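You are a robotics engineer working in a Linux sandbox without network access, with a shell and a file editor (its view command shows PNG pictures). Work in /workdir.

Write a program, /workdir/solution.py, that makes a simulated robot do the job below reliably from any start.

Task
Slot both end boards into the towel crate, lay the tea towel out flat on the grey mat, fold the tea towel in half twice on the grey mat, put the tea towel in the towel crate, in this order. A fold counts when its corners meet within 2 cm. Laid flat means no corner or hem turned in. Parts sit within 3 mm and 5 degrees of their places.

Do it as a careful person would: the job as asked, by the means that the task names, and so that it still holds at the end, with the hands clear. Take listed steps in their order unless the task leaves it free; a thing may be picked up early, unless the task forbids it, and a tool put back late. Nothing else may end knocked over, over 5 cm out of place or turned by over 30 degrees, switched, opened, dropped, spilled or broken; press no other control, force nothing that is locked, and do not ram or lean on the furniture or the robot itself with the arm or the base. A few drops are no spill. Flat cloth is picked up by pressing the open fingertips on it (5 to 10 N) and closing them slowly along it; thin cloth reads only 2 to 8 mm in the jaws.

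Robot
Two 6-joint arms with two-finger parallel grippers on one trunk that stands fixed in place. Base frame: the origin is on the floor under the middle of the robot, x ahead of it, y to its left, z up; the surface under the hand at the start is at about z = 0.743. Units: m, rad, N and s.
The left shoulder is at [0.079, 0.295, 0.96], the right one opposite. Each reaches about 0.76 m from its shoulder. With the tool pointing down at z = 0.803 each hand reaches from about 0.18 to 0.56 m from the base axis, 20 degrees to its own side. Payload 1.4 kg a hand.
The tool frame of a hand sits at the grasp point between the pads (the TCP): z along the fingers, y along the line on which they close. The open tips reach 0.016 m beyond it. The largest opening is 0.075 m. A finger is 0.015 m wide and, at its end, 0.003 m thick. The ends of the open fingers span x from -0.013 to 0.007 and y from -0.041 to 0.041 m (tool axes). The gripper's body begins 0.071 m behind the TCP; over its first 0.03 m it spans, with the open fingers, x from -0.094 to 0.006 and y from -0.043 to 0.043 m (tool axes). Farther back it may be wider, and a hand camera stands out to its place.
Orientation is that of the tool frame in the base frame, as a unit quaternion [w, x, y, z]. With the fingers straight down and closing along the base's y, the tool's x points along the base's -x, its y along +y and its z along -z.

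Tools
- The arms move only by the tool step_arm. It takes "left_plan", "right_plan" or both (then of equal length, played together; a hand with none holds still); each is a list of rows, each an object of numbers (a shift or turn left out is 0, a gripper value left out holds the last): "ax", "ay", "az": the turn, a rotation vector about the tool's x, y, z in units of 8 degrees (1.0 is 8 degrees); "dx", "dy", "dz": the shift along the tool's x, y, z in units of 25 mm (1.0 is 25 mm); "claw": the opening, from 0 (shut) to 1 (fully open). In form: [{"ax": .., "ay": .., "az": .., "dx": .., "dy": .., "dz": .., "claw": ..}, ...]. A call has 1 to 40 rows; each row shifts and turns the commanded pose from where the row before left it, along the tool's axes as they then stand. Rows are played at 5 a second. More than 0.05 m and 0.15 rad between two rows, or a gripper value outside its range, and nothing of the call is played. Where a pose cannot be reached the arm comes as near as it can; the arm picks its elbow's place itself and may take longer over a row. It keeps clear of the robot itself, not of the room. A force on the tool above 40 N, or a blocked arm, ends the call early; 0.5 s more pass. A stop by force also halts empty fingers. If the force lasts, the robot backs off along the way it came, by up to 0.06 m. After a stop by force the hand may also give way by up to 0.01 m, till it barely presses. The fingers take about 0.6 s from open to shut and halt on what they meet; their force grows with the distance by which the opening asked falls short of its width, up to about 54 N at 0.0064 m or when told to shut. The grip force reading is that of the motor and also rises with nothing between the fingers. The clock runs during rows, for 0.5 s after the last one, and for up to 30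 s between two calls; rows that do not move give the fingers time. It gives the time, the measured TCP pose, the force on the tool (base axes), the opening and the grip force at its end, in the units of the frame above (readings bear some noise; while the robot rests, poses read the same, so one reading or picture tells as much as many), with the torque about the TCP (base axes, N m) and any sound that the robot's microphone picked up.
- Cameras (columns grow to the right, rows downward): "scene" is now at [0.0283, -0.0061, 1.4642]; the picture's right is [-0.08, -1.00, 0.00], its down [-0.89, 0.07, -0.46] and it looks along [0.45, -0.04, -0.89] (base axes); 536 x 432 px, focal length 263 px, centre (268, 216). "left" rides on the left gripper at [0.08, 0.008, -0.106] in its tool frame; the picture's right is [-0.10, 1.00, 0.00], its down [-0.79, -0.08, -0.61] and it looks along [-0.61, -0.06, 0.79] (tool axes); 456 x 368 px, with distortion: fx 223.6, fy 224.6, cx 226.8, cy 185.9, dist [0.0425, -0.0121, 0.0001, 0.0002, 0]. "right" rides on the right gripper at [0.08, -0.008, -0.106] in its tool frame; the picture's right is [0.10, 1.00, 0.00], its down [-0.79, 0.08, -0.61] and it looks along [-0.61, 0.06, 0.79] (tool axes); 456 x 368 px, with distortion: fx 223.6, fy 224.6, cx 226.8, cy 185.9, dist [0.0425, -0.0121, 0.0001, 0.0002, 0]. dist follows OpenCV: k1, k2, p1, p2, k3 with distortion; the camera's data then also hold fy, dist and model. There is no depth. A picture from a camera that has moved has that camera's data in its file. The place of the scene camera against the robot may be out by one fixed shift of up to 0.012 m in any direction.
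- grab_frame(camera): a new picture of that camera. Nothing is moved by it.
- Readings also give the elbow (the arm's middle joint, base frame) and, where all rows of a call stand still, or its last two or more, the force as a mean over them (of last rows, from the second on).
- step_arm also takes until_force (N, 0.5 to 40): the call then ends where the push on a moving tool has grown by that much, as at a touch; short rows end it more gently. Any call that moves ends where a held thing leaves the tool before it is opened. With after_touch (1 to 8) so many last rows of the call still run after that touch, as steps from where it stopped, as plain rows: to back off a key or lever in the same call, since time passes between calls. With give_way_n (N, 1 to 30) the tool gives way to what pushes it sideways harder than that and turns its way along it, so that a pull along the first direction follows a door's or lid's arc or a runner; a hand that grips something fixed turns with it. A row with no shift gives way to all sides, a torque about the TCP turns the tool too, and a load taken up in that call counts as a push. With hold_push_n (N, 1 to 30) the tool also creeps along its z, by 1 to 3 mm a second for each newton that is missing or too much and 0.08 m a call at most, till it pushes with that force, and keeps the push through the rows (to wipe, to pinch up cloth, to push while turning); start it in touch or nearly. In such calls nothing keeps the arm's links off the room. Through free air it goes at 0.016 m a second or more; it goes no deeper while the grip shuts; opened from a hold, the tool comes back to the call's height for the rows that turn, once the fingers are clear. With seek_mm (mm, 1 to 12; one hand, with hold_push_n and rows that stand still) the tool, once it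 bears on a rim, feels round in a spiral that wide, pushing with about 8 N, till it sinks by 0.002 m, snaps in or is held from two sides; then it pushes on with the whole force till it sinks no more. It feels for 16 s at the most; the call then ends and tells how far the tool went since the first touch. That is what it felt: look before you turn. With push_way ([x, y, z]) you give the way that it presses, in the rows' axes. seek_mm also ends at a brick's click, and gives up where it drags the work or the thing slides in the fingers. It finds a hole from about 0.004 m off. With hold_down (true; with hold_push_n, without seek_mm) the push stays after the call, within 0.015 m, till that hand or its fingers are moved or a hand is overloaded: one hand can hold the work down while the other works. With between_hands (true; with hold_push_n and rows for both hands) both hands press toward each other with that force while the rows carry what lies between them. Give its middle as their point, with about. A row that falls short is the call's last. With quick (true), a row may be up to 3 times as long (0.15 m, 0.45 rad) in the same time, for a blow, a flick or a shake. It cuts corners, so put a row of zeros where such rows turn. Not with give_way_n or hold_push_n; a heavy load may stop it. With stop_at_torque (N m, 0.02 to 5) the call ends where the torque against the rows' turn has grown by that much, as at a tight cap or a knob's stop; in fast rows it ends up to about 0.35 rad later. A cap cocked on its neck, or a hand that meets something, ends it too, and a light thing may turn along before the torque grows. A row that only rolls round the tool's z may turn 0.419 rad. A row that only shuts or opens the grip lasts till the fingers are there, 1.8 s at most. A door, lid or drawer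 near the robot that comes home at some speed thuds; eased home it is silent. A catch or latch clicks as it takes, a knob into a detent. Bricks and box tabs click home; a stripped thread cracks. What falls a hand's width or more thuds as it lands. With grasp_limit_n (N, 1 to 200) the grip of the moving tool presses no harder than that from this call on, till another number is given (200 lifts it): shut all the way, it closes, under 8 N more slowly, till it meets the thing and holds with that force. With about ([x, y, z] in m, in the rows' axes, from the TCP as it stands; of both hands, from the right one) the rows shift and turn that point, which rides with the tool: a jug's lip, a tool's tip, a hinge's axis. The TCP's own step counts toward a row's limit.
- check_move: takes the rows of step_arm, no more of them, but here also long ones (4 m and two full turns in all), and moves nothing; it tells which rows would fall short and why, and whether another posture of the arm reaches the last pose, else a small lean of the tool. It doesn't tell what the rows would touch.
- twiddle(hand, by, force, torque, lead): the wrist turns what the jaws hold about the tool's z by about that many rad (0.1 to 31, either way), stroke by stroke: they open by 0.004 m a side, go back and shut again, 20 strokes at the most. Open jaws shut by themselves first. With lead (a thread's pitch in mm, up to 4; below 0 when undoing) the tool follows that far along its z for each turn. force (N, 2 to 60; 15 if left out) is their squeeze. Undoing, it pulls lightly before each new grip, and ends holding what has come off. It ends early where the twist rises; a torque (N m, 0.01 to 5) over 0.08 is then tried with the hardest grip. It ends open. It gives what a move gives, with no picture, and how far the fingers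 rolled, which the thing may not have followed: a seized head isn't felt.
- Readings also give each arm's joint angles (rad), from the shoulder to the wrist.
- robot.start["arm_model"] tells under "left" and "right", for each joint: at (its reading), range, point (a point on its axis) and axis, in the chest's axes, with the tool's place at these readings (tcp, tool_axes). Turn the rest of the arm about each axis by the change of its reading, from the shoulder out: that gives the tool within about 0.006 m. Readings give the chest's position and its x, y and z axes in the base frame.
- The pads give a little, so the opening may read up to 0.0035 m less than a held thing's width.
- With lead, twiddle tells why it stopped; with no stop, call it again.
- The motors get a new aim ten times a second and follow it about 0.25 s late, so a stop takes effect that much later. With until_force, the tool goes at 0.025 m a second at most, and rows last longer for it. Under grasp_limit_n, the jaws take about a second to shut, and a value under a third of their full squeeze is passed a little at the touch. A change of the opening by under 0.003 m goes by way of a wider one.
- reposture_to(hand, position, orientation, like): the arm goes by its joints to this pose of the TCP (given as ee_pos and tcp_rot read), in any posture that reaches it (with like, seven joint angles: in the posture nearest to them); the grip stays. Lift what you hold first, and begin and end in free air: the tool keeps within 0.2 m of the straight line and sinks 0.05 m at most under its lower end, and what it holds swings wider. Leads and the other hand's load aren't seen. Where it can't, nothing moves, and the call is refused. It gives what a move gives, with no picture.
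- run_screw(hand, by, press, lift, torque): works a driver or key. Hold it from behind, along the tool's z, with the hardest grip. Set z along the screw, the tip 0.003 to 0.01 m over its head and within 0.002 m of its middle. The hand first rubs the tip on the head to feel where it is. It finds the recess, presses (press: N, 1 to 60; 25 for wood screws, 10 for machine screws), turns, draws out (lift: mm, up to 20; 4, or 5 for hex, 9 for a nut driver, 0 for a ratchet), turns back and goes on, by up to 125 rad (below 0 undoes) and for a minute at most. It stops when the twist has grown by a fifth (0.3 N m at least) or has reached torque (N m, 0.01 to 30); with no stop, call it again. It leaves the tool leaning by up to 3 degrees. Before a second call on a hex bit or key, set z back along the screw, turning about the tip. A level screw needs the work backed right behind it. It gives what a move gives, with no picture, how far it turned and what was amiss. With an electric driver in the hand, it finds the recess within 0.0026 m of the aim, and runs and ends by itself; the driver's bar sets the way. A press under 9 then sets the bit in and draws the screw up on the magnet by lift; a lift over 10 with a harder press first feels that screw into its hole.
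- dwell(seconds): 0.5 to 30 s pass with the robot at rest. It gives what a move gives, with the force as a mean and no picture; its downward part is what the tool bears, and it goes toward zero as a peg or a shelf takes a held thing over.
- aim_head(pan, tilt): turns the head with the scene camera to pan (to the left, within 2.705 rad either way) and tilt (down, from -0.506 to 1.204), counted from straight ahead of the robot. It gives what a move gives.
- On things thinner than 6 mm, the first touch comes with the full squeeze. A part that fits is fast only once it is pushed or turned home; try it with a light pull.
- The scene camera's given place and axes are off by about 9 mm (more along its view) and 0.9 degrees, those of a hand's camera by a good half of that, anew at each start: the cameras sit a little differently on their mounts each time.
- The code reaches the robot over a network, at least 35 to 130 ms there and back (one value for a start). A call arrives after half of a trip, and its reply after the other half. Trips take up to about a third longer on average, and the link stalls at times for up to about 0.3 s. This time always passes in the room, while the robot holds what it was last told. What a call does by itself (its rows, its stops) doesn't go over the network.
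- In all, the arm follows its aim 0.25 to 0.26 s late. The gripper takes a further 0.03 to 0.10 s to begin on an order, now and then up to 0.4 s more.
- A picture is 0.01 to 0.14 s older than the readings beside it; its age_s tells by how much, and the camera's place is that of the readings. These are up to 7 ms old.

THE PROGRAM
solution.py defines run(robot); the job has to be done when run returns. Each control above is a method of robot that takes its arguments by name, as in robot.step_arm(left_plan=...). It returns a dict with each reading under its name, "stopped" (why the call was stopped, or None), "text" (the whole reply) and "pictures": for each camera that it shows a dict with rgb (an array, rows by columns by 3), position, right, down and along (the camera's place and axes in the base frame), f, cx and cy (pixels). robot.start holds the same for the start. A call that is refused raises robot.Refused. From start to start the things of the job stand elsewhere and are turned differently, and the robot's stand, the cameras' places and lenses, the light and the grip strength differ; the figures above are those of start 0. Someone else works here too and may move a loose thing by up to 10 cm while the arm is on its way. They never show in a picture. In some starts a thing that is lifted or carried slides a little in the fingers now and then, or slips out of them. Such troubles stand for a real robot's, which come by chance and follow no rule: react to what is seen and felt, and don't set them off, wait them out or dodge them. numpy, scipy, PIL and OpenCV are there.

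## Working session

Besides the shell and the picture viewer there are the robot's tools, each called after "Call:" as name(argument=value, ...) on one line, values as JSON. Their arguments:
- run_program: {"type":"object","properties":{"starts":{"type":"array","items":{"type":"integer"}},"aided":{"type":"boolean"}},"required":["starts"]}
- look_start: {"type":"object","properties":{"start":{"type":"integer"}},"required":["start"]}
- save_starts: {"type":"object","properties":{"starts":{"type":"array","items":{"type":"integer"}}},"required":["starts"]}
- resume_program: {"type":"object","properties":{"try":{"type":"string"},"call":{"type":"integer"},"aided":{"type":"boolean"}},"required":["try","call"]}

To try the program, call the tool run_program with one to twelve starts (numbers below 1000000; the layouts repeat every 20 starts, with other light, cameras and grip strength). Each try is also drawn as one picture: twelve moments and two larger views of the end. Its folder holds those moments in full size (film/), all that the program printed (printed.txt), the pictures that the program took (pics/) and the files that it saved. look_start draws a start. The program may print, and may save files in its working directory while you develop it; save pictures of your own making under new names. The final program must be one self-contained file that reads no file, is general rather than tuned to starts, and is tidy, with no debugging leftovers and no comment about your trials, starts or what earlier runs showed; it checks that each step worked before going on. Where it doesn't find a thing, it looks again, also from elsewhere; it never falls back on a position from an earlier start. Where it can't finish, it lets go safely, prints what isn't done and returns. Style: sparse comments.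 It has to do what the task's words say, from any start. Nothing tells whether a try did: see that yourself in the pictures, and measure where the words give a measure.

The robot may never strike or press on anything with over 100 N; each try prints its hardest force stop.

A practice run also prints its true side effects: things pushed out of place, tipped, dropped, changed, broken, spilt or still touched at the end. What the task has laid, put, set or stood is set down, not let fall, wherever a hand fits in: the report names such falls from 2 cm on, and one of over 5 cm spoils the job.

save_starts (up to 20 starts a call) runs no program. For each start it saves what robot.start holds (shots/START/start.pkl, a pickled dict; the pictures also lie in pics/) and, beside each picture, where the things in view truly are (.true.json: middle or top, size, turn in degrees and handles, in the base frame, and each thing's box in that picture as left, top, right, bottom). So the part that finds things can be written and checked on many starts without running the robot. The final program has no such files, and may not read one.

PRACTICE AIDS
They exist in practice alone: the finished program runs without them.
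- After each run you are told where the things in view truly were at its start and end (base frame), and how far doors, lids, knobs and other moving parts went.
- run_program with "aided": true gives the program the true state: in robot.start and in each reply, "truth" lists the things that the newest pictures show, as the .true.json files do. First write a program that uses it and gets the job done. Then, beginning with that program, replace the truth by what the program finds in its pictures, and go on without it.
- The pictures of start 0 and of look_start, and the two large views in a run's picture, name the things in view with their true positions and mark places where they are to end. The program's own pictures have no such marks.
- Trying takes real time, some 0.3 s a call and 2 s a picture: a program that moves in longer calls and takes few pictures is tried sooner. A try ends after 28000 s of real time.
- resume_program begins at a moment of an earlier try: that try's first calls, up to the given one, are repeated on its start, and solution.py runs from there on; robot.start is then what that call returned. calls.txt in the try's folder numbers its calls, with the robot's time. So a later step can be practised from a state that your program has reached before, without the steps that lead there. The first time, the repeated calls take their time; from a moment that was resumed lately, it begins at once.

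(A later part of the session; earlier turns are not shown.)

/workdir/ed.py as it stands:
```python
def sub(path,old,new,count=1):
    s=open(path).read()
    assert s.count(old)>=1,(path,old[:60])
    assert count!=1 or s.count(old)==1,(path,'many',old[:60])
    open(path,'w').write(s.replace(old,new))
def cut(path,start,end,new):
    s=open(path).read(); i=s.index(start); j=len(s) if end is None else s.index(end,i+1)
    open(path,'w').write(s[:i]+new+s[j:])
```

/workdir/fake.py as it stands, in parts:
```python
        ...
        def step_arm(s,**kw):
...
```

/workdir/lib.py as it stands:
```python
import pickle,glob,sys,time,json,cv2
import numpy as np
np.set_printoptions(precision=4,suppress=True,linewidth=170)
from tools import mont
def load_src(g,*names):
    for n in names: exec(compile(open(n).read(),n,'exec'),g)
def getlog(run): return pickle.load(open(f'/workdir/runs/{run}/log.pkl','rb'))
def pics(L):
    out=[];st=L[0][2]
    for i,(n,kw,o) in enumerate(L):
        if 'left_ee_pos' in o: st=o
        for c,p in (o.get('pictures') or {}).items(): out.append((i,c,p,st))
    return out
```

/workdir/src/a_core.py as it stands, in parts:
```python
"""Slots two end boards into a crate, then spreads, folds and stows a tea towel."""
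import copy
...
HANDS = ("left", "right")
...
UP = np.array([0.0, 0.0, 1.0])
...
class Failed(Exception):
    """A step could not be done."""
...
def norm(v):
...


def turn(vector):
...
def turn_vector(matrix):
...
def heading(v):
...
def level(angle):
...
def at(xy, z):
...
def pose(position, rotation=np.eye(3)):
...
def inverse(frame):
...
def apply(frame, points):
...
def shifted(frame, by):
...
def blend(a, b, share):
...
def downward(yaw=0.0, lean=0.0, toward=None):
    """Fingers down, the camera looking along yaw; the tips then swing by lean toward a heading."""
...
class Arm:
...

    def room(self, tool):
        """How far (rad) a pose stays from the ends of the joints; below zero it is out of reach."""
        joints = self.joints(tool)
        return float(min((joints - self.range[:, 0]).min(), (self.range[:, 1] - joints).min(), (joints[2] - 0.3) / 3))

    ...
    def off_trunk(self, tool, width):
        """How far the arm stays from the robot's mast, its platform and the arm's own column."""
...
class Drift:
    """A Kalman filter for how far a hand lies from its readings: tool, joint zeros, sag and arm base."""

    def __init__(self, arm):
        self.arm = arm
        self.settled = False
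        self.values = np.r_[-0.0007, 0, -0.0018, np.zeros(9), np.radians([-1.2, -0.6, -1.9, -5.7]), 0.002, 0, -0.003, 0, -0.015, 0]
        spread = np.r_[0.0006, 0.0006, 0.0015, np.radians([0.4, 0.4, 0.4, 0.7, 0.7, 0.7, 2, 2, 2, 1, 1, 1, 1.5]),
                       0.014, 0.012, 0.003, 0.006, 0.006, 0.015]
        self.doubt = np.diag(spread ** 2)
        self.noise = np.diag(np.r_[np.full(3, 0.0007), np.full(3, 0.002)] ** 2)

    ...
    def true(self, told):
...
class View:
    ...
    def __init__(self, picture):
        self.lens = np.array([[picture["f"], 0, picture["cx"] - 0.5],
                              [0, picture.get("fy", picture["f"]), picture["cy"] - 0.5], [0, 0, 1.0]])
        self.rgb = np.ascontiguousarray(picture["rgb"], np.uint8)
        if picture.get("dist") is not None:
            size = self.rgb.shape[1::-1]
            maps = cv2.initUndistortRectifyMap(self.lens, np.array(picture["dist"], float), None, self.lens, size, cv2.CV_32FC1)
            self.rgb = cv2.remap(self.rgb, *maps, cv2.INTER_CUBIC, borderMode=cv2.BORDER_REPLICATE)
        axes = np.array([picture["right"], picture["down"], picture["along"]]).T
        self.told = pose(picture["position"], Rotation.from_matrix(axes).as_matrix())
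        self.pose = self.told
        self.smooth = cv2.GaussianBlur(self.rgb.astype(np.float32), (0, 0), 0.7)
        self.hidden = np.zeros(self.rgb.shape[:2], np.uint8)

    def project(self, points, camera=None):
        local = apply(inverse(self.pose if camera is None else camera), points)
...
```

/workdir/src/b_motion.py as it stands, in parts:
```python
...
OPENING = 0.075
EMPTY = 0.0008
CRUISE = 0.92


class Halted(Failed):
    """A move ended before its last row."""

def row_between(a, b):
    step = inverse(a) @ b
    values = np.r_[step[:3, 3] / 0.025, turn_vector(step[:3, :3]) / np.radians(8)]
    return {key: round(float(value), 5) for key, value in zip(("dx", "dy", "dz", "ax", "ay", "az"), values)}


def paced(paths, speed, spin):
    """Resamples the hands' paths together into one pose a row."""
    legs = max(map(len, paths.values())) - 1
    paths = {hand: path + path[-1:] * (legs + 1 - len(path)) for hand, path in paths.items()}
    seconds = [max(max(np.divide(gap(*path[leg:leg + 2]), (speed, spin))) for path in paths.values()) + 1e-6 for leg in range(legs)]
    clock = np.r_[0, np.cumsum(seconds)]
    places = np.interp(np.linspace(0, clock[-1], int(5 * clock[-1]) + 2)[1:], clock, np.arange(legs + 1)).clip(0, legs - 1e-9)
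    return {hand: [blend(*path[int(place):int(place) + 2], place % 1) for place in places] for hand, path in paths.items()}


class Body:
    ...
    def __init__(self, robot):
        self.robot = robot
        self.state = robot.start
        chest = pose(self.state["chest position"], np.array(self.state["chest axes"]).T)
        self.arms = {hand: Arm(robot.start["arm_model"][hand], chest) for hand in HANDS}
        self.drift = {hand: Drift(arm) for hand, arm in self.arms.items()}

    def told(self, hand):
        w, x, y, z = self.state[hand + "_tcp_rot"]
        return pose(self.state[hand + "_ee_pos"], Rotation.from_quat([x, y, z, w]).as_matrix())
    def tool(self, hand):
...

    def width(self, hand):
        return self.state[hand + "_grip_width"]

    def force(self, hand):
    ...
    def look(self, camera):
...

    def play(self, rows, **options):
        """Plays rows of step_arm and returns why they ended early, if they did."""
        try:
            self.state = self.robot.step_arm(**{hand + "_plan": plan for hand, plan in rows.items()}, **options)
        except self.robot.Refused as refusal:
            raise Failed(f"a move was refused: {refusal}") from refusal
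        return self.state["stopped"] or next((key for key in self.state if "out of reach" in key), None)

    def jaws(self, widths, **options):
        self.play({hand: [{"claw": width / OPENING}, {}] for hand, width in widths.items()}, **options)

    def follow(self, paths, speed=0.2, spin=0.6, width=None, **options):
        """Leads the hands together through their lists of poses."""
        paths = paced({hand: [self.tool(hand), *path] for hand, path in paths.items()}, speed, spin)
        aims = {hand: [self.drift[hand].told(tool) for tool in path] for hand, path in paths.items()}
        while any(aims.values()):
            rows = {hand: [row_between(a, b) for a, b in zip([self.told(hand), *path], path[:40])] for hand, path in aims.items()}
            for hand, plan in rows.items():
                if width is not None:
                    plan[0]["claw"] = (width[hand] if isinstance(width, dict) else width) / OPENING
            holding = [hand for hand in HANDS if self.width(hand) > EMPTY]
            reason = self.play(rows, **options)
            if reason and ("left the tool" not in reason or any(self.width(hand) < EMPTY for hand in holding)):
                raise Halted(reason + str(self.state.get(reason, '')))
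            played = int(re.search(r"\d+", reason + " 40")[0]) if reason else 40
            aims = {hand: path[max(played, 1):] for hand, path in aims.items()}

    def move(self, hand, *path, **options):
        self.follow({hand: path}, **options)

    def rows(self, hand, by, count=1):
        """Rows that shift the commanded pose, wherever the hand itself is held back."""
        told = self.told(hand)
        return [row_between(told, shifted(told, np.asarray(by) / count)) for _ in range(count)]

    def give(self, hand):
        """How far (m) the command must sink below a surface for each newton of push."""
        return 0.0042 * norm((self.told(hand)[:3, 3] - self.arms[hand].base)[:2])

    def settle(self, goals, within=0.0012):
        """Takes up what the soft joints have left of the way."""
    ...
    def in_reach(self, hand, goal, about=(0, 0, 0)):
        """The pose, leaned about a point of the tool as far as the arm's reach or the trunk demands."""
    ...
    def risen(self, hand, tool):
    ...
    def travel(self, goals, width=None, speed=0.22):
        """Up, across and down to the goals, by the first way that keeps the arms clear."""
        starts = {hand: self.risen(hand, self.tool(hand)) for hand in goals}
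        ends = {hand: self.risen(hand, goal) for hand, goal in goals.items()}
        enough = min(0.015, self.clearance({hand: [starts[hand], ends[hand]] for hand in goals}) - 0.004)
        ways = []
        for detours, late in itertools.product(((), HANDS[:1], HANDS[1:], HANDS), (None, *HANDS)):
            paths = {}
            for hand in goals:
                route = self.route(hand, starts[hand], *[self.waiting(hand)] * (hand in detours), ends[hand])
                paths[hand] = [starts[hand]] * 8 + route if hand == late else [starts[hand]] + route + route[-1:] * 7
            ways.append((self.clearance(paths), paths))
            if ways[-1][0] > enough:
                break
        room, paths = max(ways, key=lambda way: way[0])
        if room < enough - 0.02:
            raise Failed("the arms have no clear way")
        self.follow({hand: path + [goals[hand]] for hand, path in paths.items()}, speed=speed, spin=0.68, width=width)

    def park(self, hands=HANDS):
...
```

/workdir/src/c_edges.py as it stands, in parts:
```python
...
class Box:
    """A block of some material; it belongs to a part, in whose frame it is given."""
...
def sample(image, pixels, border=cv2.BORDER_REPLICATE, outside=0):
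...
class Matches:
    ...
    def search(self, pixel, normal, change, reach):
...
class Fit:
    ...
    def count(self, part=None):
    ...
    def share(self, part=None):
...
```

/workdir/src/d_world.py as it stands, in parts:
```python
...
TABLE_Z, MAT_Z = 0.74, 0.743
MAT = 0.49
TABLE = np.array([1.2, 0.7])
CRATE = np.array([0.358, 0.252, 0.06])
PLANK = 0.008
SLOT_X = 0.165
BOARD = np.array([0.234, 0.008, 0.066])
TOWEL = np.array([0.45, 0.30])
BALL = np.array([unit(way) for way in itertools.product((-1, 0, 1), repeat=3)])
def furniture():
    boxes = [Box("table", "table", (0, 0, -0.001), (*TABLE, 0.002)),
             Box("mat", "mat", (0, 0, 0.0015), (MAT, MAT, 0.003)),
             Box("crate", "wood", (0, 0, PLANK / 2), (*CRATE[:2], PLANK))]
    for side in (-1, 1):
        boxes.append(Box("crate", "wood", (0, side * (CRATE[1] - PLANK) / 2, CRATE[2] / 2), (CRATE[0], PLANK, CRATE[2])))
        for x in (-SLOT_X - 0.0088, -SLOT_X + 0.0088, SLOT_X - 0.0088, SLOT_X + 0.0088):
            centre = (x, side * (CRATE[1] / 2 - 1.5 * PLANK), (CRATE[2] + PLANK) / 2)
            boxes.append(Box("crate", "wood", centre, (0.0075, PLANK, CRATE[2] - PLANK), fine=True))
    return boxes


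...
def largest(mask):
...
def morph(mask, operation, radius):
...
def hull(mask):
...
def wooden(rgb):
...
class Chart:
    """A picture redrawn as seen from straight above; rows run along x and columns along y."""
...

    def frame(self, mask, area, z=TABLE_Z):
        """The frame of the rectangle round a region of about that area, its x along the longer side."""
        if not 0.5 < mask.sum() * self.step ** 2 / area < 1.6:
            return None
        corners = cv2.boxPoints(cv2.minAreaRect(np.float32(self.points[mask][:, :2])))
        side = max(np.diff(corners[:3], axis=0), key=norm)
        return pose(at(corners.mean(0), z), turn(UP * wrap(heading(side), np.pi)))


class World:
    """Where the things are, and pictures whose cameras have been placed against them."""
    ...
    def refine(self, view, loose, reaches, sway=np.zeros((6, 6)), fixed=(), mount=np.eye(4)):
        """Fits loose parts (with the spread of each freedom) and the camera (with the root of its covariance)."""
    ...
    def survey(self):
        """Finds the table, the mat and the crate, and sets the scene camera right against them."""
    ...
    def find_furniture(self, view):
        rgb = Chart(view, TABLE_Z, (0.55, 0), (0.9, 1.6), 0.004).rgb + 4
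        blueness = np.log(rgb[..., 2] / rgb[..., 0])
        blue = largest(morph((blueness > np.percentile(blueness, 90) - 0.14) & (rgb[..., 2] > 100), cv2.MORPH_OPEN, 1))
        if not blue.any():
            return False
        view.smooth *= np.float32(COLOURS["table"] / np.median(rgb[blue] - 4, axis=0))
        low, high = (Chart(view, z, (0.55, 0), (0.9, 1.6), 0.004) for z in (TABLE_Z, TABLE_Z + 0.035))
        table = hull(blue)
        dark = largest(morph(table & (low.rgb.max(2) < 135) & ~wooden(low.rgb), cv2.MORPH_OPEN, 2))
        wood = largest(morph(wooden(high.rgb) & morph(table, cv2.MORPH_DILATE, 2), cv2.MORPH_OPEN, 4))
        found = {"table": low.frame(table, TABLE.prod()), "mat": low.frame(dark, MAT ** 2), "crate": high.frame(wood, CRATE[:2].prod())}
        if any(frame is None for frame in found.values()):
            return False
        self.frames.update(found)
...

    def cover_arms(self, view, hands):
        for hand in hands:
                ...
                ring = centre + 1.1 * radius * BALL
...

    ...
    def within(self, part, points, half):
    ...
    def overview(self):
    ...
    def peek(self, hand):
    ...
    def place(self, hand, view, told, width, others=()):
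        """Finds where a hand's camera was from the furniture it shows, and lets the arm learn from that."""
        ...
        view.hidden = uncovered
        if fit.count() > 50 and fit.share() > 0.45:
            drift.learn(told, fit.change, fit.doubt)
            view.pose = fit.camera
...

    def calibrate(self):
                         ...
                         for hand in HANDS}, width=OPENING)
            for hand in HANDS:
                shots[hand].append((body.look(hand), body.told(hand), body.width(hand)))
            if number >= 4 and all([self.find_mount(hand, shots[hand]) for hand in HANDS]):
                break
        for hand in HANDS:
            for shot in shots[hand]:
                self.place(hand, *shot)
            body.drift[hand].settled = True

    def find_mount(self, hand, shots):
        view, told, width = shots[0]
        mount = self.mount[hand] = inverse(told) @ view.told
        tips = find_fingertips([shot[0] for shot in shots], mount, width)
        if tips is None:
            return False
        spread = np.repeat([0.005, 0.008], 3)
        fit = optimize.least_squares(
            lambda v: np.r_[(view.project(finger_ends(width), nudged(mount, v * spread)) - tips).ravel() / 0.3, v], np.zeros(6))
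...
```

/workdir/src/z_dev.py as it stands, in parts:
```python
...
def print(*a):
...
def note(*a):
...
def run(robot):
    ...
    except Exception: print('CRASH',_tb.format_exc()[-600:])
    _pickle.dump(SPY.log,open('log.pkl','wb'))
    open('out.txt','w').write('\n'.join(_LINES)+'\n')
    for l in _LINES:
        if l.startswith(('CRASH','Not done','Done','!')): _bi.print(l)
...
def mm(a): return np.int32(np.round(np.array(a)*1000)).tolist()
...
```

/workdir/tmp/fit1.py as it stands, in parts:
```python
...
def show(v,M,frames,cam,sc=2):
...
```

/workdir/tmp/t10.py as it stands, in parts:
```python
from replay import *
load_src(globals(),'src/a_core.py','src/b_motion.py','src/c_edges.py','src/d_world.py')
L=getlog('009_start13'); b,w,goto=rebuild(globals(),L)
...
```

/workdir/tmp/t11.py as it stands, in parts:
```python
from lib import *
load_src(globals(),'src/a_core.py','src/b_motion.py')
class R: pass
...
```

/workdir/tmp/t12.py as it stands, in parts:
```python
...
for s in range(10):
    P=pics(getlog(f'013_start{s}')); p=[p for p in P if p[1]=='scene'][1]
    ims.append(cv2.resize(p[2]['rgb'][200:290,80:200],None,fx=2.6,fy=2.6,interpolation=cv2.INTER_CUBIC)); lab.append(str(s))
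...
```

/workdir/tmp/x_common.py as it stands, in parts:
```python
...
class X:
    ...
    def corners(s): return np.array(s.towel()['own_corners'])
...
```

View /workdir/tmp/v.png

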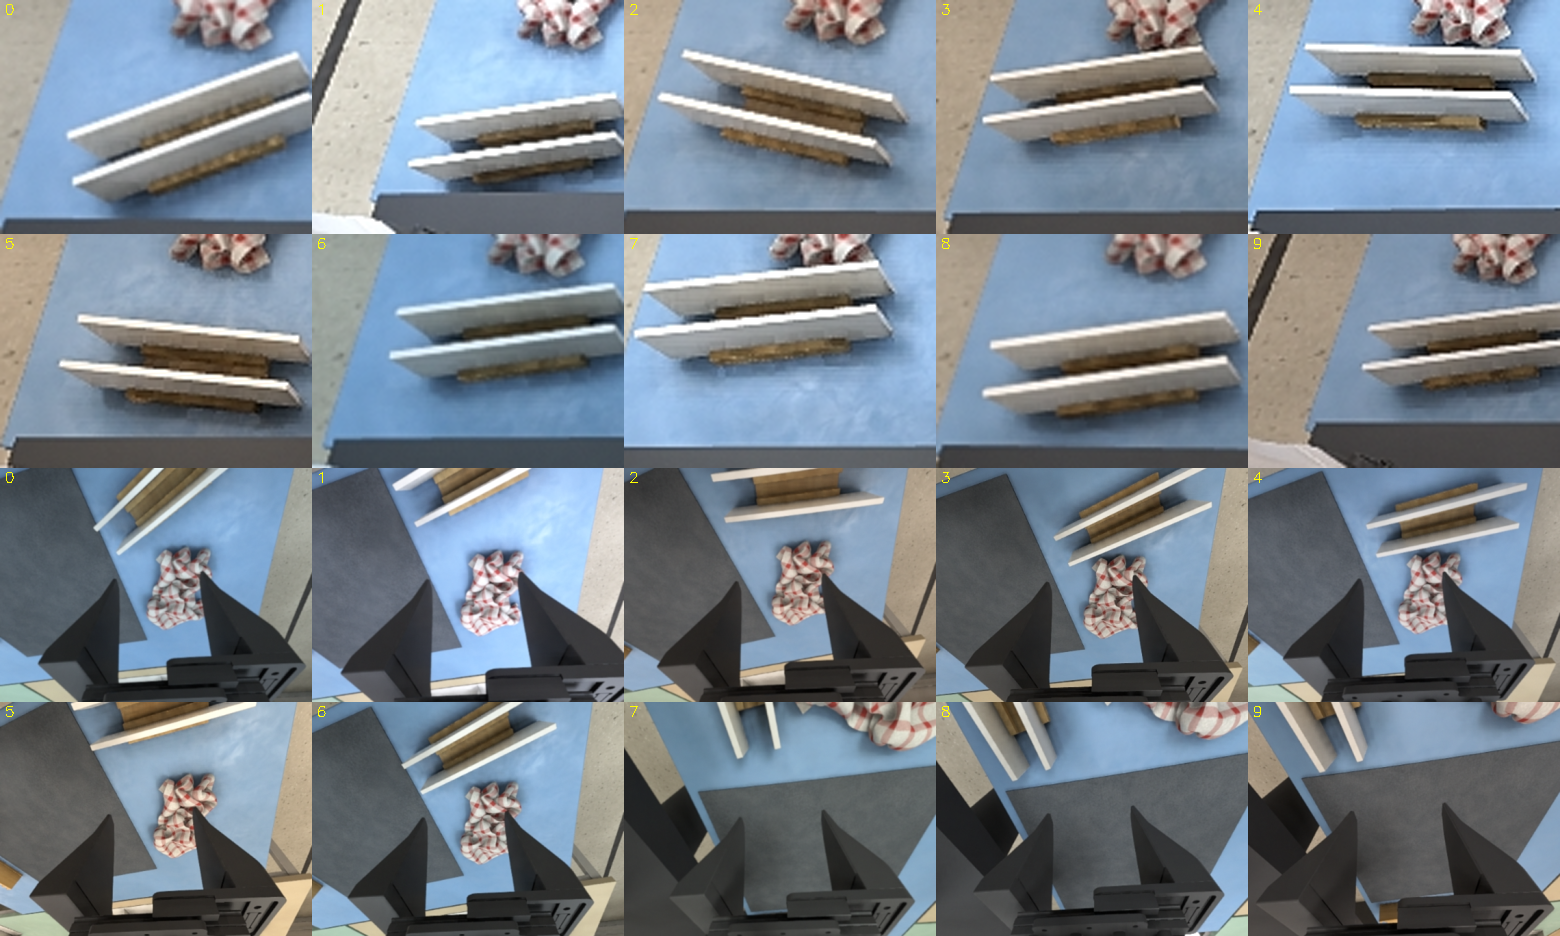

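```bash
cd /workdir && cat > tmp/p.py <<'E'
from ed import *
B='src/b_motion.py'
cut(B,'def row_between','def paced','''def row_between(a, b):
    step = inverse(a) @ b
    return dict(zip(ROW_KEYS, (np.r_[step[:3, 3], turn_vector(step[:3, :3])] / ROW_UNITS).round(5).tolist()))


def row_step(row):
    values = ROW_UNITS * [row.get(key, 0.0) for key in ROW_KEYS]
    return pose(values[:3], turn(values[3:]))


''')
sub(B,'CRUISE = 0.92\n','CRUISE = 0.92\nROW_KEYS = ("dx", "dy", "dz", "ax", "ay", "az")\nROW_UNITS = np.repeat([0.025, np.radians(8)], 3)\n')
sub(B,'''self.arms.items()}

    def told''','''self.arms.items()}
        self.command = {hand: self.told(hand) for hand in HANDS}

    def told''')
sub(B,'''    def width(self''','''    def aim(self, hand):
        return self.drift[hand].true(self.command[hand])

    def width(self''')
cut(B,'    def play(','    def room(','''    def play(self, rows, **options):
        """Plays rows of step_arm and returns why they ended early, if they did."""
        try:
            self.state = self.robot.step_arm(**{hand + "_plan": plan for hand, plan in rows.items()}, **options)
        except self.robot.Refused as refusal:
            raise Failed(f"a move was refused: {refusal}") from refusal
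        reason = self.state["stopped"] or next((f"{key}: {self.state[key]}" for key in self.state if "out of reach" in key), None)
        for hand, plan in rows.items():
            self.command[hand] = self.told(hand) if reason else np.linalg.multi_dot([self.command[hand], *map(row_step, plan)])
        return reason

    def jaws(self, widths, **options):
        self.play({hand: [{"claw": width / OPENING}, {}] for hand, width in widths.items()}, **options)

    def step(self, tracks, **options):
        """Plays one row for each pose and opening (None keeps it) of the hands' tracks."""
        tracks = {hand: [(self.drift[hand].told(tool), width) for tool, width in track] for hand, track in tracks.items()}
        while any(tracks.values()):
            rows = {}
            for hand, track in tracks.items():
                before = [self.command[hand]] + [told for told, _ in track]
                rows[hand] = [row_between(last, told) | ({} if width is None else {"claw": float(np.clip(width / OPENING, 0, 1))})
                              for last, (told, width) in zip(before, track[:40])]
            holding = [hand for hand in HANDS if self.width(hand) > EMPTY]
            reason = self.play(rows, **options)
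            if reason and ("left the tool" not in reason or any(self.width(hand) < EMPTY for hand in holding)):
                raise Halted(reason)
            played = int(re.search(r"\\d+", f"{reason} 40")[0])
            tracks = {hand: track[max(played, 1):] for hand, track in tracks.items()}

    def follow(self, paths, speed=0.2, spin=0.6, width=None, **options):
        """Leads the hands together through their lists of poses."""
        paths = paced({hand: [self.aim(hand), *path] for hand, path in paths.items()}, speed, spin)
        widths = width if isinstance(width, dict) else dict.fromkeys(paths, width)
        self.step({hand: [(tool, widths[hand]) for tool in path] for hand, path in paths.items()}, **options)

    def move(self, hand, *path, **options):
        self.follow({hand: path}, **options)

    def sink(self, hand, push):
        """How far below a surface the command must lie for the soft arm to push with that force."""
        return 0.003 + 0.0042 * push * norm((self.told(hand)[:3, 3] - self.arms[hand].base)[:2])

    def astray(self, hand):
        """How far, sideways, the hand has come to rest from its command."""
        return at((self.told(hand) - self.command[hand])[:3, 3], 0.0)

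''')
sub(B,'self.risen(hand, self.tool(hand))','self.risen(hand, self.aim(hand))')

W='src/d_world.py'
sub(W,'''             Box("crate", "wood", (0, 0, PLANK / 2), (*CRATE[:2], PLANK))]
''','''             Box("crate", "wood", (0, 0, PLANK / 2), (*CRATE[:2], PLANK)),
             Box("rest", "wood", (0, 0, REST[2] / 2), REST),
             *(Box(part, "board", (0, 0, 0), BOARD) for part in BOARDS)]
''')
sub(W,'TOWEL = np','BOARDS = ("first board", "second board")\nREST = np.array([0.14, 0.08, 0.02])\nTOWEL = np')
cut(W,'''        low, high = (Chart''','    def cover_arms','''        chart = Chart(view, TABLE_Z, (0.55, 0), (0.9, 1.6), 0.004)
        table = hull(blue)
        dark = largest(morph(table & (chart.rgb.max(2) < 135) & ~wooden(chart.rgb), cv2.MORPH_OPEN, 2))
        found = {"table": chart.frame(table, TABLE.prod()), "mat": chart.frame(dark, MAT ** 2)}
        if any(frame is None for frame in found.values()):
            return False
        self.frames.update(found)
        if not self.find_wood(view):
            return False
        loose = dict.fromkeys(("table", "mat", "crate"), 0.03 * self.SLIDING)
        fit = self.refine(view, loose, (14, 7, 3, 2), np.diag([0.008] * 3 + [0.012] * 3))
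        self.frames, self.head = fit.frames, inverse(view.told) @ fit.camera
        return min(fit.share("mat"), fit.share("crate")) > 0.4

    def find_wood(self, view):
        """Roughly places the crate and the board rest: the two wooden things on the table."""
        high, low = (Chart(view, TABLE_Z + z, (0.55, 0), (0.9, 1.6), 0.004) for z in (0.035, 0.012))
        on_table = self.within("table", low.points, TABLE / 2 + 0.008)
        crate = high.frame(largest(morph(wooden(high.rgb) & on_table, cv2.MORPH_OPEN, 4)), CRATE[:2].prod())
        if crate is None:
            return False
        self.frames["crate"] = crate
        rest = wooden(low.rgb) & self.within("table", low.points, TABLE / 2 - 0.015) & ~self.within("crate", low.points, CRATE[:2] / 2 + 0.07)
        rest = largest(morph(morph(rest, cv2.MORPH_OPEN, 1), cv2.MORPH_CLOSE, 6))
        rest = low.frame(rest, 0.7 * REST[:2].prod(), spread=2.5)
        if rest is not None:
            self.frames["rest"] = rest
        return True

    def find_crate(self, view):
        if self.find_wood(view):
            fit = self.refine(view, {"crate": 0.03 * self.SLIDING}, (10, 5, 3, 2))
            self.frames = fit.frames
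            if fit.share("crate") > 0.3:
                return
        raise Failed("the crate is not to be seen")

''')
sub(W,'''def frame(self, mask, area, z=TABLE_Z):''','''def frame(self, mask, area, spread=1.8):''')
sub(W,'''0.5 < mask.sum() * self.step ** 2 / area < 1.6''','''1 / spread < mask.sum() * self.step ** 2 / area < spread''')
sub(W,'at(corners.mean(0), z)','at(corners.mean(0), TABLE_Z)')
sub(W,'''        if fit.count() > 50 and fit.share() > 0.45:
''','''        view.agreement = fit.share()
        if fit.count() > 50 and fit.share() > 0.45:
''')
cut(W,'''        for hand in HANDS:
            for shot in shots[hand]:''','    def find_mount','''        for hand in HANDS:
            self.find_drift(hand, shots[hand])

    def find_drift(self, hand, shots):
        """Fits the pictures in turn, from other guesses for the wrist's error till they agree well."""
        body, trials = self.body, []
        for number, wrist in enumerate(itertools.product((0.0, 0.06, -0.06), repeat=2)):
            body.drift[hand] = Drift(body.arms[hand], wrist)
            first = (number + 1) % len(shots)
            trials.append((np.mean([self.place(hand, *shot).agreement for shot in shots[first:] + shots[:first]]), body.drift[hand]))
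            if trials[-1][0] > 0.72:
                break
        note('drift', hand, [round(float(t[0]), 2) for t in trials])
        body.drift[hand] = max(trials, key=lambda trial: trial[0])[1]
        body.drift[hand].settled = True

''')
sub('src/a_core.py','''    def __init__(self, arm):
        self.arm = arm''','''    def __init__(self, arm, wrist=(0.0, 0.0)):
        self.arm = arm''')
sub('src/a_core.py','np.zeros(9), np.radians','np.zeros(6), wrist, 0, np.radians')
sub('src/a_core.py','''        self.hidden = np.zeros(self.rgb.shape[:2], np.uint8)
''','''        self.hidden = np.zeros(self.rgb.shape[:2], np.uint8)
        self.agreement = 0.0
''')
Z='src/z_dev.py'
sub(Z,'''    _pickle.dump(SPY.log,open('log.pkl','wb'))
''','''    _pickle.dump(SPY.log,open('log.pkl','wb'))
    _pickle.dump(_CAL,open('cals.pkl','wb'))
''')
open(Z,'a').write('''_CAL={}
def _keep(name):
    f=getattr(World,name)
    def g(w,*a,**k):
        v=f(w,*a,**k)
        _CAL[SPY.n]=dict(pose=v.pose,frames=dict(w.frames),head=w.head,mount=dict(w.mount),command=dict(w.body.command),drift={h:(d.values,d.doubt) for h,d in w.body.drift.items()})
        return v
    setattr(World,name,g)
_keep('overview'); _keep('peek')
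def restore(w,c):
    A=np.array
    w.frames={k:A(v) for k,v in c['frames'].items()}; w.head=A(c['head']); w.mount={k:A(v) for k,v in c['mount'].items()}
    for h,(v,d) in c['drift'].items(): D=w.body.drift[h]; D.values=A(v); D.doubt=A(d); D.settled=True; w.body.command[h]=A(c['command'][h])
def truth_of(name):
    return [(mm(t.get('centre',t.get('top'))),t.get('yaw'),t.get('tilt')) for t in SPY.truth or [] if t['name']==name]
''')
E
./py tmp/p.py
cat > src/e_boards.py <<'E'


# ---------------------------------------------------------------- the end boards

ON_ITS_FACE = turn((np.pi / 2, 0, 0))
HALF_TURN = pose((0, 0, 0), turn(np.pi * UP))
LEAD = BOARD / 2 * (1, 0, -1)
TRAIL = BOARD / 2 * (-1, 0, -1)
SEAT = CRATE[2] - PLANK


def whiteness(rgb):
    return np.maximum(rgb[..., 0] - 1.5 * np.ptp(rgb, axis=-1), 0)


def bright_bars(chart, allowed, width, count):
    """The middles and headings of the clearest white bars of a board's length and that width."""
    side = int(norm(chart.seen.shape))
    white = np.float32(np.minimum(whiteness(chart.rgb), 190) * chart.seen)
    long, wide = int(BOARD[0] / chart.step), int(width / chart.step)
    best, headings = np.zeros(white.shape, np.float32), np.zeros(white.shape)
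    for degrees in np.arange(0, 180, 1.5 if wide < 10 else 5):
        warp = cv2.getRotationMatrix2D(np.float32(white.shape[::-1]) / 2, float(degrees), 1)
        warp[:, 2] += (side - np.array(white.shape[::-1])) / 2
        lines = cv2.blur(cv2.warpAffine(white, warp, (side, side)), (long, 1))
        beside = (np.roll(lines, wide // 2 + 3, 0) + np.roll(lines, -(wide // 2 + 3), 0)) / 2
        score = cv2.erode(lines, np.ones(((wide - 2) * 3 // 4 | 1, 1))) - 0.8 * beside
        score = cv2.warpAffine(score, warp, white.shape[::-1], flags=cv2.WARP_INVERSE_MAP | cv2.INTER_LINEAR) * allowed
        headings[score > best] = np.radians(90 - degrees)
        best = np.maximum(best, score)
    for _ in range(count):
        cell = np.unravel_index(best.argmax(), best.shape)
        if best[cell] < 35:
            return
        middle, way = chart.points[cell], level(headings[cell])
        yield middle, headings[cell]
        offsets = chart.points - middle
        best[(np.abs(offsets @ way) < BOARD[0]) & (np.abs(offsets @ np.cross(UP, way)) < 0.012 + width)] = 0


def upright(frame):
    return abs(frame[2, 2]) > 0.9


def edge_grip(along, lean):
    """A hand on a board's top edge, in the board's frame; its camera is over the leading end."""
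    return pose((along, 0, BOARD[2] / 2 - 0.009), downward(np.pi, lean, 0.0))


SLOTTING_GRIP = edge_grip(0.017, np.radians(28))


class Joiner:
    """Brings the boards from their rest by way of the mat into the slots of the crate."""

    STANDING = np.array([0.012, 0.008, 0.003, 0.03, 0.01, 0.04])
    LYING = np.array([0.012, 0.006, 0.012, 0.08, 0.05, 0.05])
    IN_HAND = np.array([0.008, 0.001, 0.002, 0.005, 0.015, 0.01])

    def __init__(self, world):
        self.world, self.body = world, world.body
        self.part = self.hand = self.grip = None

    def likeness(self, view, fit, part):
        """How well a fitted board matches the picture, by its edges and by its colour."""
        frame = fit.frames[part]
        spots = np.array(list(itertools.product(np.linspace(-0.46, 0.46, 16), (0,), np.linspace(-0.1, 0.42, 5)))) * BOARD
        pixels = view.project(apply(frame, spots))
        rgb = sample(view.smooth, pixels)[sample(view.hidden, pixels, cv2.BORDER_CONSTANT, 1) == 0]
        pale = (np.ptp(rgb, axis=1) < 0.22 * rgb.max(1)) & (rgb.min(1) > 95) & (rgb[:, 0] < 1.12 * rgb[:, 1])
        return fit.share(part) * (pale.sum() / max(len(pale), 20)) ** 2

    def find(self):
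        """Looks over the table; returns the boards that show."""
        world = self.world
        self.body.park()
        view = world.overview()
        for part in BOARDS:
            world.frames.pop(part, None)
        world.find_crate(view)
        guesses = [shifted(slot, UP * (BOARD[2] / 2 - SEAT)) for slot in self.slots()]
        for rotation, height, width in ((np.eye(3), BOARD[2], BOARD[1]), (ON_ITS_FACE, BOARD[1], BOARD[2])):
            chart = Chart(view, MAT_Z + height, world.frames["table"][:3, 3], TABLE[::-1], 0.002)
            for middle, angle in bright_bars(chart, world.within("table", chart.points, TABLE / 2 - 0.01), width, 3):
                guesses.append(pose(middle - UP * height / 2, turn(angle * UP) @ rotation))
        found = []
        for part in BOARDS:
            fits = []
            for guess in guesses:
                world.frames[part] = guess
                fit = world.refine(view, {part: self.STANDING if upright(guess) else self.LYING}, (3, 2, 1.5))
                if all(norm(apply(inverse(world.frames[other]), fit.frames[part][:3, 3]) / (5, 1, 2)) > 0.03 for other in found):
                    fits.append((self.likeness(view, fit, part), fit.frames[part]))
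            note('  fits', [(round(float(a), 2), mm(f[:3, 3])) for a, f in fits])
            likeness, world.frames[part] = max(fits, key=lambda option: option[0], default=(0, None))
            if likeness < 0.3:
                del world.frames[part]
                break
            found.append(part)
        return found

    def slots(self):
        """The frames of both slots at the crate's rim, the farther first, with x toward the robot's right."""
        crate = self.world.frames["crate"]
        slots = [crate @ pose((side * SLOT_X, 0, CRATE[2]), turn(-np.sign(crate[1, 1]) * np.pi / 2 * UP)) for side in (-1, 1)]
        return sorted(slots, key=lambda slot: -slot[0, 3])

    def seated(self, part, slot, within=0.008):
        ends = apply(inverse(slot) @ self.world.frames[part], [(side * BOARD[0] / 2, 0, 0) for side in (-1, 1)])
        return upright(self.world.frames[part]) and np.abs(np.abs(ends) - (BOARD[0] / 2, 0, SEAT - BOARD[2] / 2)).max() < within

    def sight(self, hand, loose, reaches):
        """Refits loose parts in a hand's camera, and sets them where they lie as seen from that hand."""
        world = self.world
        view = world.peek(hand)
        fit = world.refine(view, loose, reaches)
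        note('  sight', {part: (fit.count(part), round(float(fit.share(part)), 2)) for part in loose}, truth_of('end board'), truth_of('towel crate')[:1])
        for part in loose:
            if fit.count(part) < 15 or fit.share(part) < 0.25:
                raise Failed(f"the {part} is not where it was expected")
        back = self.body.tool(hand) @ world.mount[hand] @ inverse(view.pose)
        world.frames.update({part: back @ fit.frames[part] for part in loose})

    def grip_for(self, hand, part, grips):
        """The roomiest of these grips on a board, whichever way round that is taken."""
        body, options = self.body, []
        for flip, spin, grip in itertools.product((0, np.pi), (np.eye(4), HALF_TURN), grips):
            frame = self.world.frames[part] @ pose((0, 0, 0), turn((flip, 0, 0))) @ spin
            tools = [shifted(frame @ grip, UP * rise) for rise in (0, 0.05)]
            if tools[0][2, 2] < -0.5 and (grip is not SLOTTING_GRIP or frame[1, 0] < 0.3):
                room = min(min(body.room(hand, tool) - 0.06, 5 * body.off_trunk(hand, tool, 0.03), 0.1) for tool in tools)
                options.append((room, frame, grip))
        room, frame, grip = max(options, key=lambda option: option[0], default=(-1, None, None))
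        return (frame, grip) if room > 0 else None

    def take(self, hand, part, frame, grip, width=0.03):
        body, frames = self.body, self.world.frames
        frames[part] = frame
        body.travel({hand: shifted(frame @ grip, UP * 0.05)}, width=OPENING)
        self.sight(hand, {part: self.STANDING if upright(frame) else self.LYING}, (16, 8, 4, 2))
        goal = shifted(frames[part] @ grip, -body.astray(hand))
        body.move(hand, shifted(goal, -0.035 * goal[:3, 2]), speed=0.05, width=width)
        body.move(hand, goal, speed=0.05)
        body.step({hand: [(goal, share * width) for share in (0.75, 0.5, 0.3, 0, 0)]})
        note('took', hand, body.width(hand), mm((body.tool(hand) - frames[part] @ grip)[:3, 3]))
        if body.width(hand) < 0.003:
            raise Failed(f"the {hand} hand has missed the {part}")
        self.part, self.hand = part, hand
        self.grip = shifted(grip, ((inverse(frames[part]) @ body.tool(hand)) - grip)[:3, 3] * (1 - np.abs(grip[:3, 1])))

    def held(self):
        if self.body.width(self.hand) < 0.003:
            raise Failed(f"the {self.part} has slipped out of the hand")
        self.world.frames[self.part] = self.body.tool(self.hand) @ inverse(self.grip)
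        return self.world.frames[self.part]

    def bring(self, *frames, speed=0.15):
        foot = apply(inverse(self.grip), (LEAD + TRAIL) / 2)
        self.body.move(self.hand, *(self.body.in_reach(self.hand, frame @ self.grip, foot) for frame in frames), speed=speed)
        return self.held()

    def carry(self, goal):
        start, end = (pose(at(frame[:3, 3], max(frame[2, 3], 0.862)), frame[:3, :3]) for frame in (self.held(), goal))
        self.bring(start, speed=0.08)
        return self.bring(*(blend(start, end, share) for share in np.linspace(0.2, 1, 5)), goal)

    def release(self):
        body, hand = self.body, self.hand
        here = body.tool(hand)
        body.step({hand: [(here, None)] + [(here, width) for width in (0.006, 0.009, 0.012, 0.012, 0.02, 0.03)]})
        self.hand = None
        body.move(hand, body.in_reach(hand, shifted(here, UP * 0.05)), speed=0.08)

    def stand(self):
        """Stands the held board on the mat, where either hand can take it."""
        mat = self.world.frames["mat"]
        goal = pose(at(mat[:3, 3] + (-0.11, 0.02, 0), MAT_Z + BOARD[2] / 2), turn(np.sign(self.held()[1, 0]) * np.pi / 2 * UP))
        self.carry(shifted(goal, UP * 0.015))
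        self.bring(shifted(goal, -UP * self.body.sink(self.hand, 2)), speed=0.03)
        note('stood', mm((self.held() - goal)[:3, 3]), self.body.force(self.hand))
        self.release()

    def insert(self, number):
        """Dips the leading corner into its slot, then the trailing one, feeling sideways for each, and pushes the board home."""
        body, hand = self.body, self.hand

        def placed(depth, tilt=0.0, along=0.0, across=0.0, twist=0.0):
            rotation = turn(twist * UP) @ turn((0, tilt, 0))
            return shifted(slot @ pose((LEAD[0] + along, across, -depth) - rotation @ LEAD, rotation), -bias)

        def depths():
            return -apply(inverse(slot) @ self.held(), [LEAD, TRAIL])[:, 2]

        def log(tag):
            body.look(hand)
            note(tag, mm(apply(inverse(slot) @ self.held(), [LEAD, TRAIL])), body.force(hand), body.state.get('sound'), [t for t in truth_of('end board') if norm(np.array(t[0]) / 1000 - slot[:3, 3]) < .1], truth_of('towel crate')[:1])

        slot, bias = self.slots()[number], np.zeros(3)
        self.carry(placed(-0.014, 0.07, -0.003))
        for sweep in (0.003, 0.004, 0.005, 0.006):
            self.held()
            self.sight(hand, {self.part: self.IN_HAND, "crate": 0.006 * World.SLIDING}, (12, 6, 3, 2))
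            self.grip = inverse(self.world.frames[self.part]) @ body.tool(hand)
            note('  grip', mm(10 * (self.grip - SLOTTING_GRIP)[:3, 3]), np.degrees(turn_vector(self.grip[:3, :3] @ SLOTTING_GRIP[:3, :3].T)), mm(body.astray(hand)))
            slot, bias = self.slots()[number], body.astray(hand) / 2
            self.bring(placed(-0.005, 0.07, -0.003), placed(0.011, 0.07, -0.003), speed=0.025)
            log('lead')
            if depths()[0] < 0.007:
                self.bring(*(placed(0.011, 0.07, -0.003, share * sweep) for share in (1, -1, 0.5, 0)), speed=0.006)
                log('lead swept')
            self.bring(placed(0.012, 0.07, 0.002), placed(0.013, 0.01, 0.002), speed=0.01)
            log('trail')
            if depths()[1] < 0.007:
                self.bring(*(placed(0.013, 0.01, 0.002, 0, share * 5 * sweep) for share in (1, -1, 0.5, 0)), speed=0.003)
                log('trail swept')
            self.bring(placed(0.024), speed=0.02)
            log('down')
            if depths().min() > 0.011:
                break
            self.bring(placed(-0.006), placed(-0.014, 0.07, -0.003), speed=0.05)
        else:
            raise Failed(f"the {self.part} does not find its slots")
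        self.bring(placed(SEAT + body.sink(hand, 10)), speed=0.035)
        log('home')
        if depths().min() < SEAT - 0.008:
            raise Failed(f"the {self.part} sticks in its slots")
        self.bring(placed(SEAT + 0.002), speed=0.05)
        self.release()
        self.sight(hand, {self.part: self.STANDING, "crate": 0.004 * World.SLIDING}, (8, 4, 2))
        note('seated', mm(apply(inverse(self.slots()[number]) @ self.world.frames[self.part], [LEAD, TRAIL])))

    def advance(self):
        """Does the next thing that is due; True once both boards sit in the crate."""
        parts, slots = self.find(), self.slots()
        free = [number for number, slot in enumerate(slots) if not any(self.seated(part, slot) for part in parts)]
        loose = [part for part in parts if not any(self.seated(part, slot) for slot in slots)]
        note('boards', [mm(self.world.frames[part][:3, 3]) for part in parts], free, truth_of('end board'))
        if not free:
            return True
        if not loose:
            raise Failed("no loose board is to be seen")
        part = min(loose, key=lambda part: self.world.frames[part][1, 3] - self.world.frames[part][0, 3])
        hold = self.grip_for("right", part, [SLOTTING_GRIP])
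        if hold:
            self.take("right", part, *hold)
            self.insert(free[0])
            return False
        for hand in HANDS:
            hold = self.grip_for(hand, part, [edge_grip(0.0, lean) for lean in (0.15, 0.0, -0.2, 0.35, -0.4)])
            if hold:
                self.take(hand, part, *hold)
                self.stand()
                return False
        raise Failed(f"the {part} is out of reach")

    def put_down(self):
        if self.hand and self.body.width(self.hand) > 0.003:
            self.stand()
        self.hand = None
E
cat > replay.py <<'E'
# goto(i) restores the state at picture i of a run and gives its localised view
from lib import *
SRC=['src/a_core.py','src/b_motion.py','src/c_edges.py','src/d_world.py']
def load_all(g):
    load_src(g,*sorted(glob.glob('src/[a-y]_*.py')))
    g['note']=lambda *a:print(*a); g['truth_of']=lambda n:[]
    g['mm']=lambda a:np.int32(np.round(np.array(a)*1000)).tolist()
class Replay:
    class Refused(Exception): pass
    def __init__(s,L): s.L=L; s.n=0; s.start=L[0][2]
    def grab_frame(s,camera): return s.L[s.n][2]
    def aim_head(s,**k): return s.state
def rebuild(g,run):
    L=getlog(run); R=Replay(L)
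    if 'arm_model' not in R.start: R.start['arm_model']=pickle.load(open('shots/0/start.pkl','rb'))['arm_model']
    b=g['Body'](R); w=g['World'](b); b.park=lambda *a:None
    try: C=pickle.load(open(f'runs/{run}/cals.pkl','rb'))
    except FileNotFoundError: C={}
    def goto(i,look=True):
        j=i
        while 'left_ee_pos' not in L[j][2]: j-=1
        R.state=b.state=L[j][2]; R.n=i
        if C:
            c=C[max([k for k in C if k<=i] or [min(C)])]
            w.frames=dict(c['frames']); w.head=c['head']; w.mount=c['mount']
            for h,(v,d) in c['drift'].items(): D=b.drift[h]; D.values=v; D.doubt=d; D.settled=True; b.command[h]=c['command'][h]
        if L[i][0]!='grab_frame' or not look: return
        cam=L[i][1]['camera']
        return w.overview() if cam=='scene' else w.peek(cam)
    return L,b,w,goto
E
cat > tmp/t13.py <<'E'
from replay import *
load_all(globals())
for s in range(10):
    L,b,w,goto=rebuild(globals(),f'013_start{s}'); goto(3,False); w.survey(); J=Joiner(w); t=time.time(); P=J.find()
    print(s,[(mm(w.frames[p][:3,3]),round(np.degrees(heading(w.frames[p][:3,0])))) for p in P+['rest'] if p in w.frames],[(t['centre'],t['yaw']) for t in L[0][2]['truth'] if t['name']=='end board'],round(time.time()-t,1))
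E
./py tmp/t13.py
```

```text
  fits [(0.0, [566, -484, 781]), (0.0, [241, -475, 781]), (0.0, [385, -592, 775]), (0.51, [883, 98, 776]), (0.9, [266, 298, 776]), (0.02, [374, -662, 746]), (0.08, [591, 332, 745]), (0.1, [526, 295, 746])]
  fits [(0.0, [566, -484, 781]), (0.0, [241, -475, 781]), (0.0, [385, -592, 775]), (0.51, [883, 98, 776]), (0.02, [374, -662, 746]), (0.08, [591, 332, 745]), (0.1, [526, 295, 746])]
0 [([266, 298, 776], -68), ([883, 98, 776], 90), ([279, 306, 740], -68)] [([0.254, 0.306, 0.778], -67.0), ([0.3, 0.326, 0.778], -67.0)] 1.9
  fits [(0.0, [571, -464, 781]), (0.0, [244, -457, 781]), (0.49, [223, 336, 776]), (0.37, [876, 54, 775]), (0.0, [349, -571, 775]), (0.08, [584, 357, 746]), (0.14, [519, 321, 747]), (0.02, [401, -629, 745])]
  fits [(0.0, [571, -464, 781]), (0.0, [244, -457, 781]), (0.37, [876, 54, 775]), (0.0, [349, -571, 775]), (0.08, [584, 357, 746]), (0.14, [519, 321, 747]), (0.02, [401, -629, 745])]
1 [([223, 336, 776], -82), ([876, 54, 775], 89)] [([0.223, 0.329, 0.778], -82.0), ([0.273, 0.336, 0.778], -82.0)] 2.2
  fits [(0.0, [574, -474, 781]), (0.0, [246, -471, 781]), (0.0, [376, -586, 775]), (0.32, [884, 101, 775]), (0.85, [322, 338, 776]), (0.03, [364, -656, 747]), (0.06, [595, 341, 746]), (0.1, [493, 283, 748])]
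  fits [(0.0, [574, -474, 781]), (0.0, [246, -471, 781]), (0.0, [376, -586, 775]), (0.32, [884, 101, 775]), (0.03, [364, -656, 747]), (0.06, [595, 341, 746]), (0.1, [493, 283, 748])]
2 [([322, 338, 776], 78), ([884, 101, 775], 90), ([289, 345, 740], 77)] [([0.265, 0.355, 0.778], -102.0), ([0.314, 0.344, 0.778], -102.0)] 2.1
  fits [(0.01, [570, -458, 781]), (0.0, [242, -453, 781]), (0.26, [882, -56, 776]), (0.0, [452, -569, 775]), (0.85, [291, 365, 776]), (0.08, [456, 313, 747]), (0.06, [584, 361, 745]), (0.07, [363, -642, 750])]
  fits [(0.01, [570, -458, 781]), (0.0, [242, -453, 781]), (0.26, [882, -56, 776]), (0.0, [452, -569, 775]), (0.08, [456, 313, 747]), (0.06, [584, 361, 745]), (0.07, [363, -642, 750])]
3 [([291, 365, 776], -81), ([307, 368, 740], -81)] [([0.29, 0.353, 0.778], -81.0), ([0.339, 0.36, 0.778], -81.0)] 1.8
  fits [(0.0, [594, -461, 781]), (0.0, [264, -461, 781]), (0.91, [321, 358, 776]), (0.0, [372, -576, 775]), (0.88, [372, 357, 776]), (0.1, [489, 302, 747]), (0.02, [430, -632, 744]), (0.07, [607, 351, 746])]
  fits [(0.0, [594, -461, 781]), (0.0, [264, -461, 781]), (0.0, [372, -576, 775]), (0.88, [372, 357, 776]), (0.1, [489, 302, 747]), (0.02, [430, -632, 744]), (0.07, [607, 351, 746])]
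4 [([321, 358, 776], 88), ([372, 357, 776], 88), ([338, 356, 740], -90)] [([0.297, 0.355, 0.778], -92.0), ([0.347, 0.353, 0.778], -92.0)] 1.9
  fits [(0.0, [582, -483, 781]), (0.0, [254, -477, 781]), (0.0, [360, -591, 775]), (0.68, [249, 318, 776]), (0.57, [896, -80, 776]), (0.03, [373, -656, 746]), (0.05, [600, 338, 747]), (0.1, [507, 273, 749])]
  fits [(0.0, [582, -483, 781]), (0.0, [254, -477, 781]), (0.0, [360, -591, 775]), (0.57, [896, -80, 776]), (0.03, [373, -656, 746]), (0.05, [600, 338, 747]), (0.1, [507, 273, 749])]
5 [([249, 318, 776], 84), ([896, -80, 776], 91), ([265, 316, 740], 85)] [([0.237, 0.328, 0.778], -96.0), ([0.287, 0.323, 0.778], -96.0)] 1.9
  fits [(0.0, [575, -475, 781]), (0.0, [247, -469, 781]), (0.87, [281, 318, 777]), (0.89, [330, 326, 776]), (0.0, [460, -583, 776]), (0.05, [421, -652, 748]), (0.07, [584, 344, 745]), (0.1, [522, 307, 747])]
  fits [(0.0, [575, -475, 781]), (0.0, [247, -469, 781]), (0.87, [281, 318, 777]), (0.0, [460, -583, 776]), (0.05, [421, -652, 748]), (0.07, [584, 344, 745]), (0.1, [522, 307, 747])]
6 [([330, 326, 776], -82), ([281, 318, 777], -82), ([296, 321, 740], -83)] [([0.275, 0.32, 0.778], -83.0), ([0.324, 0.327, 0.778], -83.0)] 2.3
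  fits [(0.0, [579, -475, 781]), (0.0, [248, -466, 781]), (0.85, [311, 355, 776]), (0.0, [358, -581, 775]), (0.78, [362, 363, 776]), (0.09, [489, 291, 749]), (0.05, [598, 347, 746]), (0.03, [370, -651, 747])]
  fits [(0.0, [579, -475, 781]), (0.0, [248, -466, 781]), (0.0, [358, -581, 775]), (0.78, [362, 363, 776]), (0.09, [489, 291, 749]), (0.05, [598, 347, 746]), (0.03, [370, -651, 747])]
7 [([311, 355, 776], -84), ([362, 363, 776], -84), ([327, 358, 740], -83)] [([0.298, 0.356, 0.778], -84.0), ([0.348, 0.361, 0.778], -84.0)] 2.3
  fits [(0.0, [566, -486, 781]), (0.0, [239, -476, 781]), (0.11, [883, 85, 776]), (0.81, [253, 317, 776]), (0.0, [383, -593, 775]), (0.04, [366, -661, 747]), (0.07, [499, 275, 747]), (0.06, [593, 330, 745])]
  fits [(0.0, [566, -486, 781]), (0.0, [239, -476, 781]), (0.11, [883, 85, 776]), (0.0, [383, -593, 775]), (0.04, [366, -661, 747]), (0.07, [499, 275, 747]), (0.06, [593, 330, 745])]
8 [([253, 317, 776], -82), ([270, 318, 740], -81)] [([0.242, 0.327, 0.778], -81.0), ([0.292, 0.335, 0.778], -81.0)] 2.2
  fits [(0.0, [580, -462, 781]), (0.0, [252, -454, 781]), (0.86, [267, 330, 776]), (0.0, [358, -569, 776]), (0.7, [897, 76, 777]), (0.02, [413, -626, 745]), (0.06, [606, 314, 746]), (0.1, [499, 306, 748])]
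  fits [(0.0, [580, -462, 781]), (0.0, [252, -454, 781]), (0.0, [358, -569, 776]), (0.7, [897, 76, 777]), (0.02, [413, -626, 745]), (0.06, [606, 314, 746]), (0.1, [499, 306, 748])]
9 [([267, 330, 776], -82), ([897, 76, 777], 89), ([283, 333, 740], -83)] [([0.255, 0.318, 0.778], -82.0), ([0.305, 0.325, 0.778], -82.0)] 2.0
```

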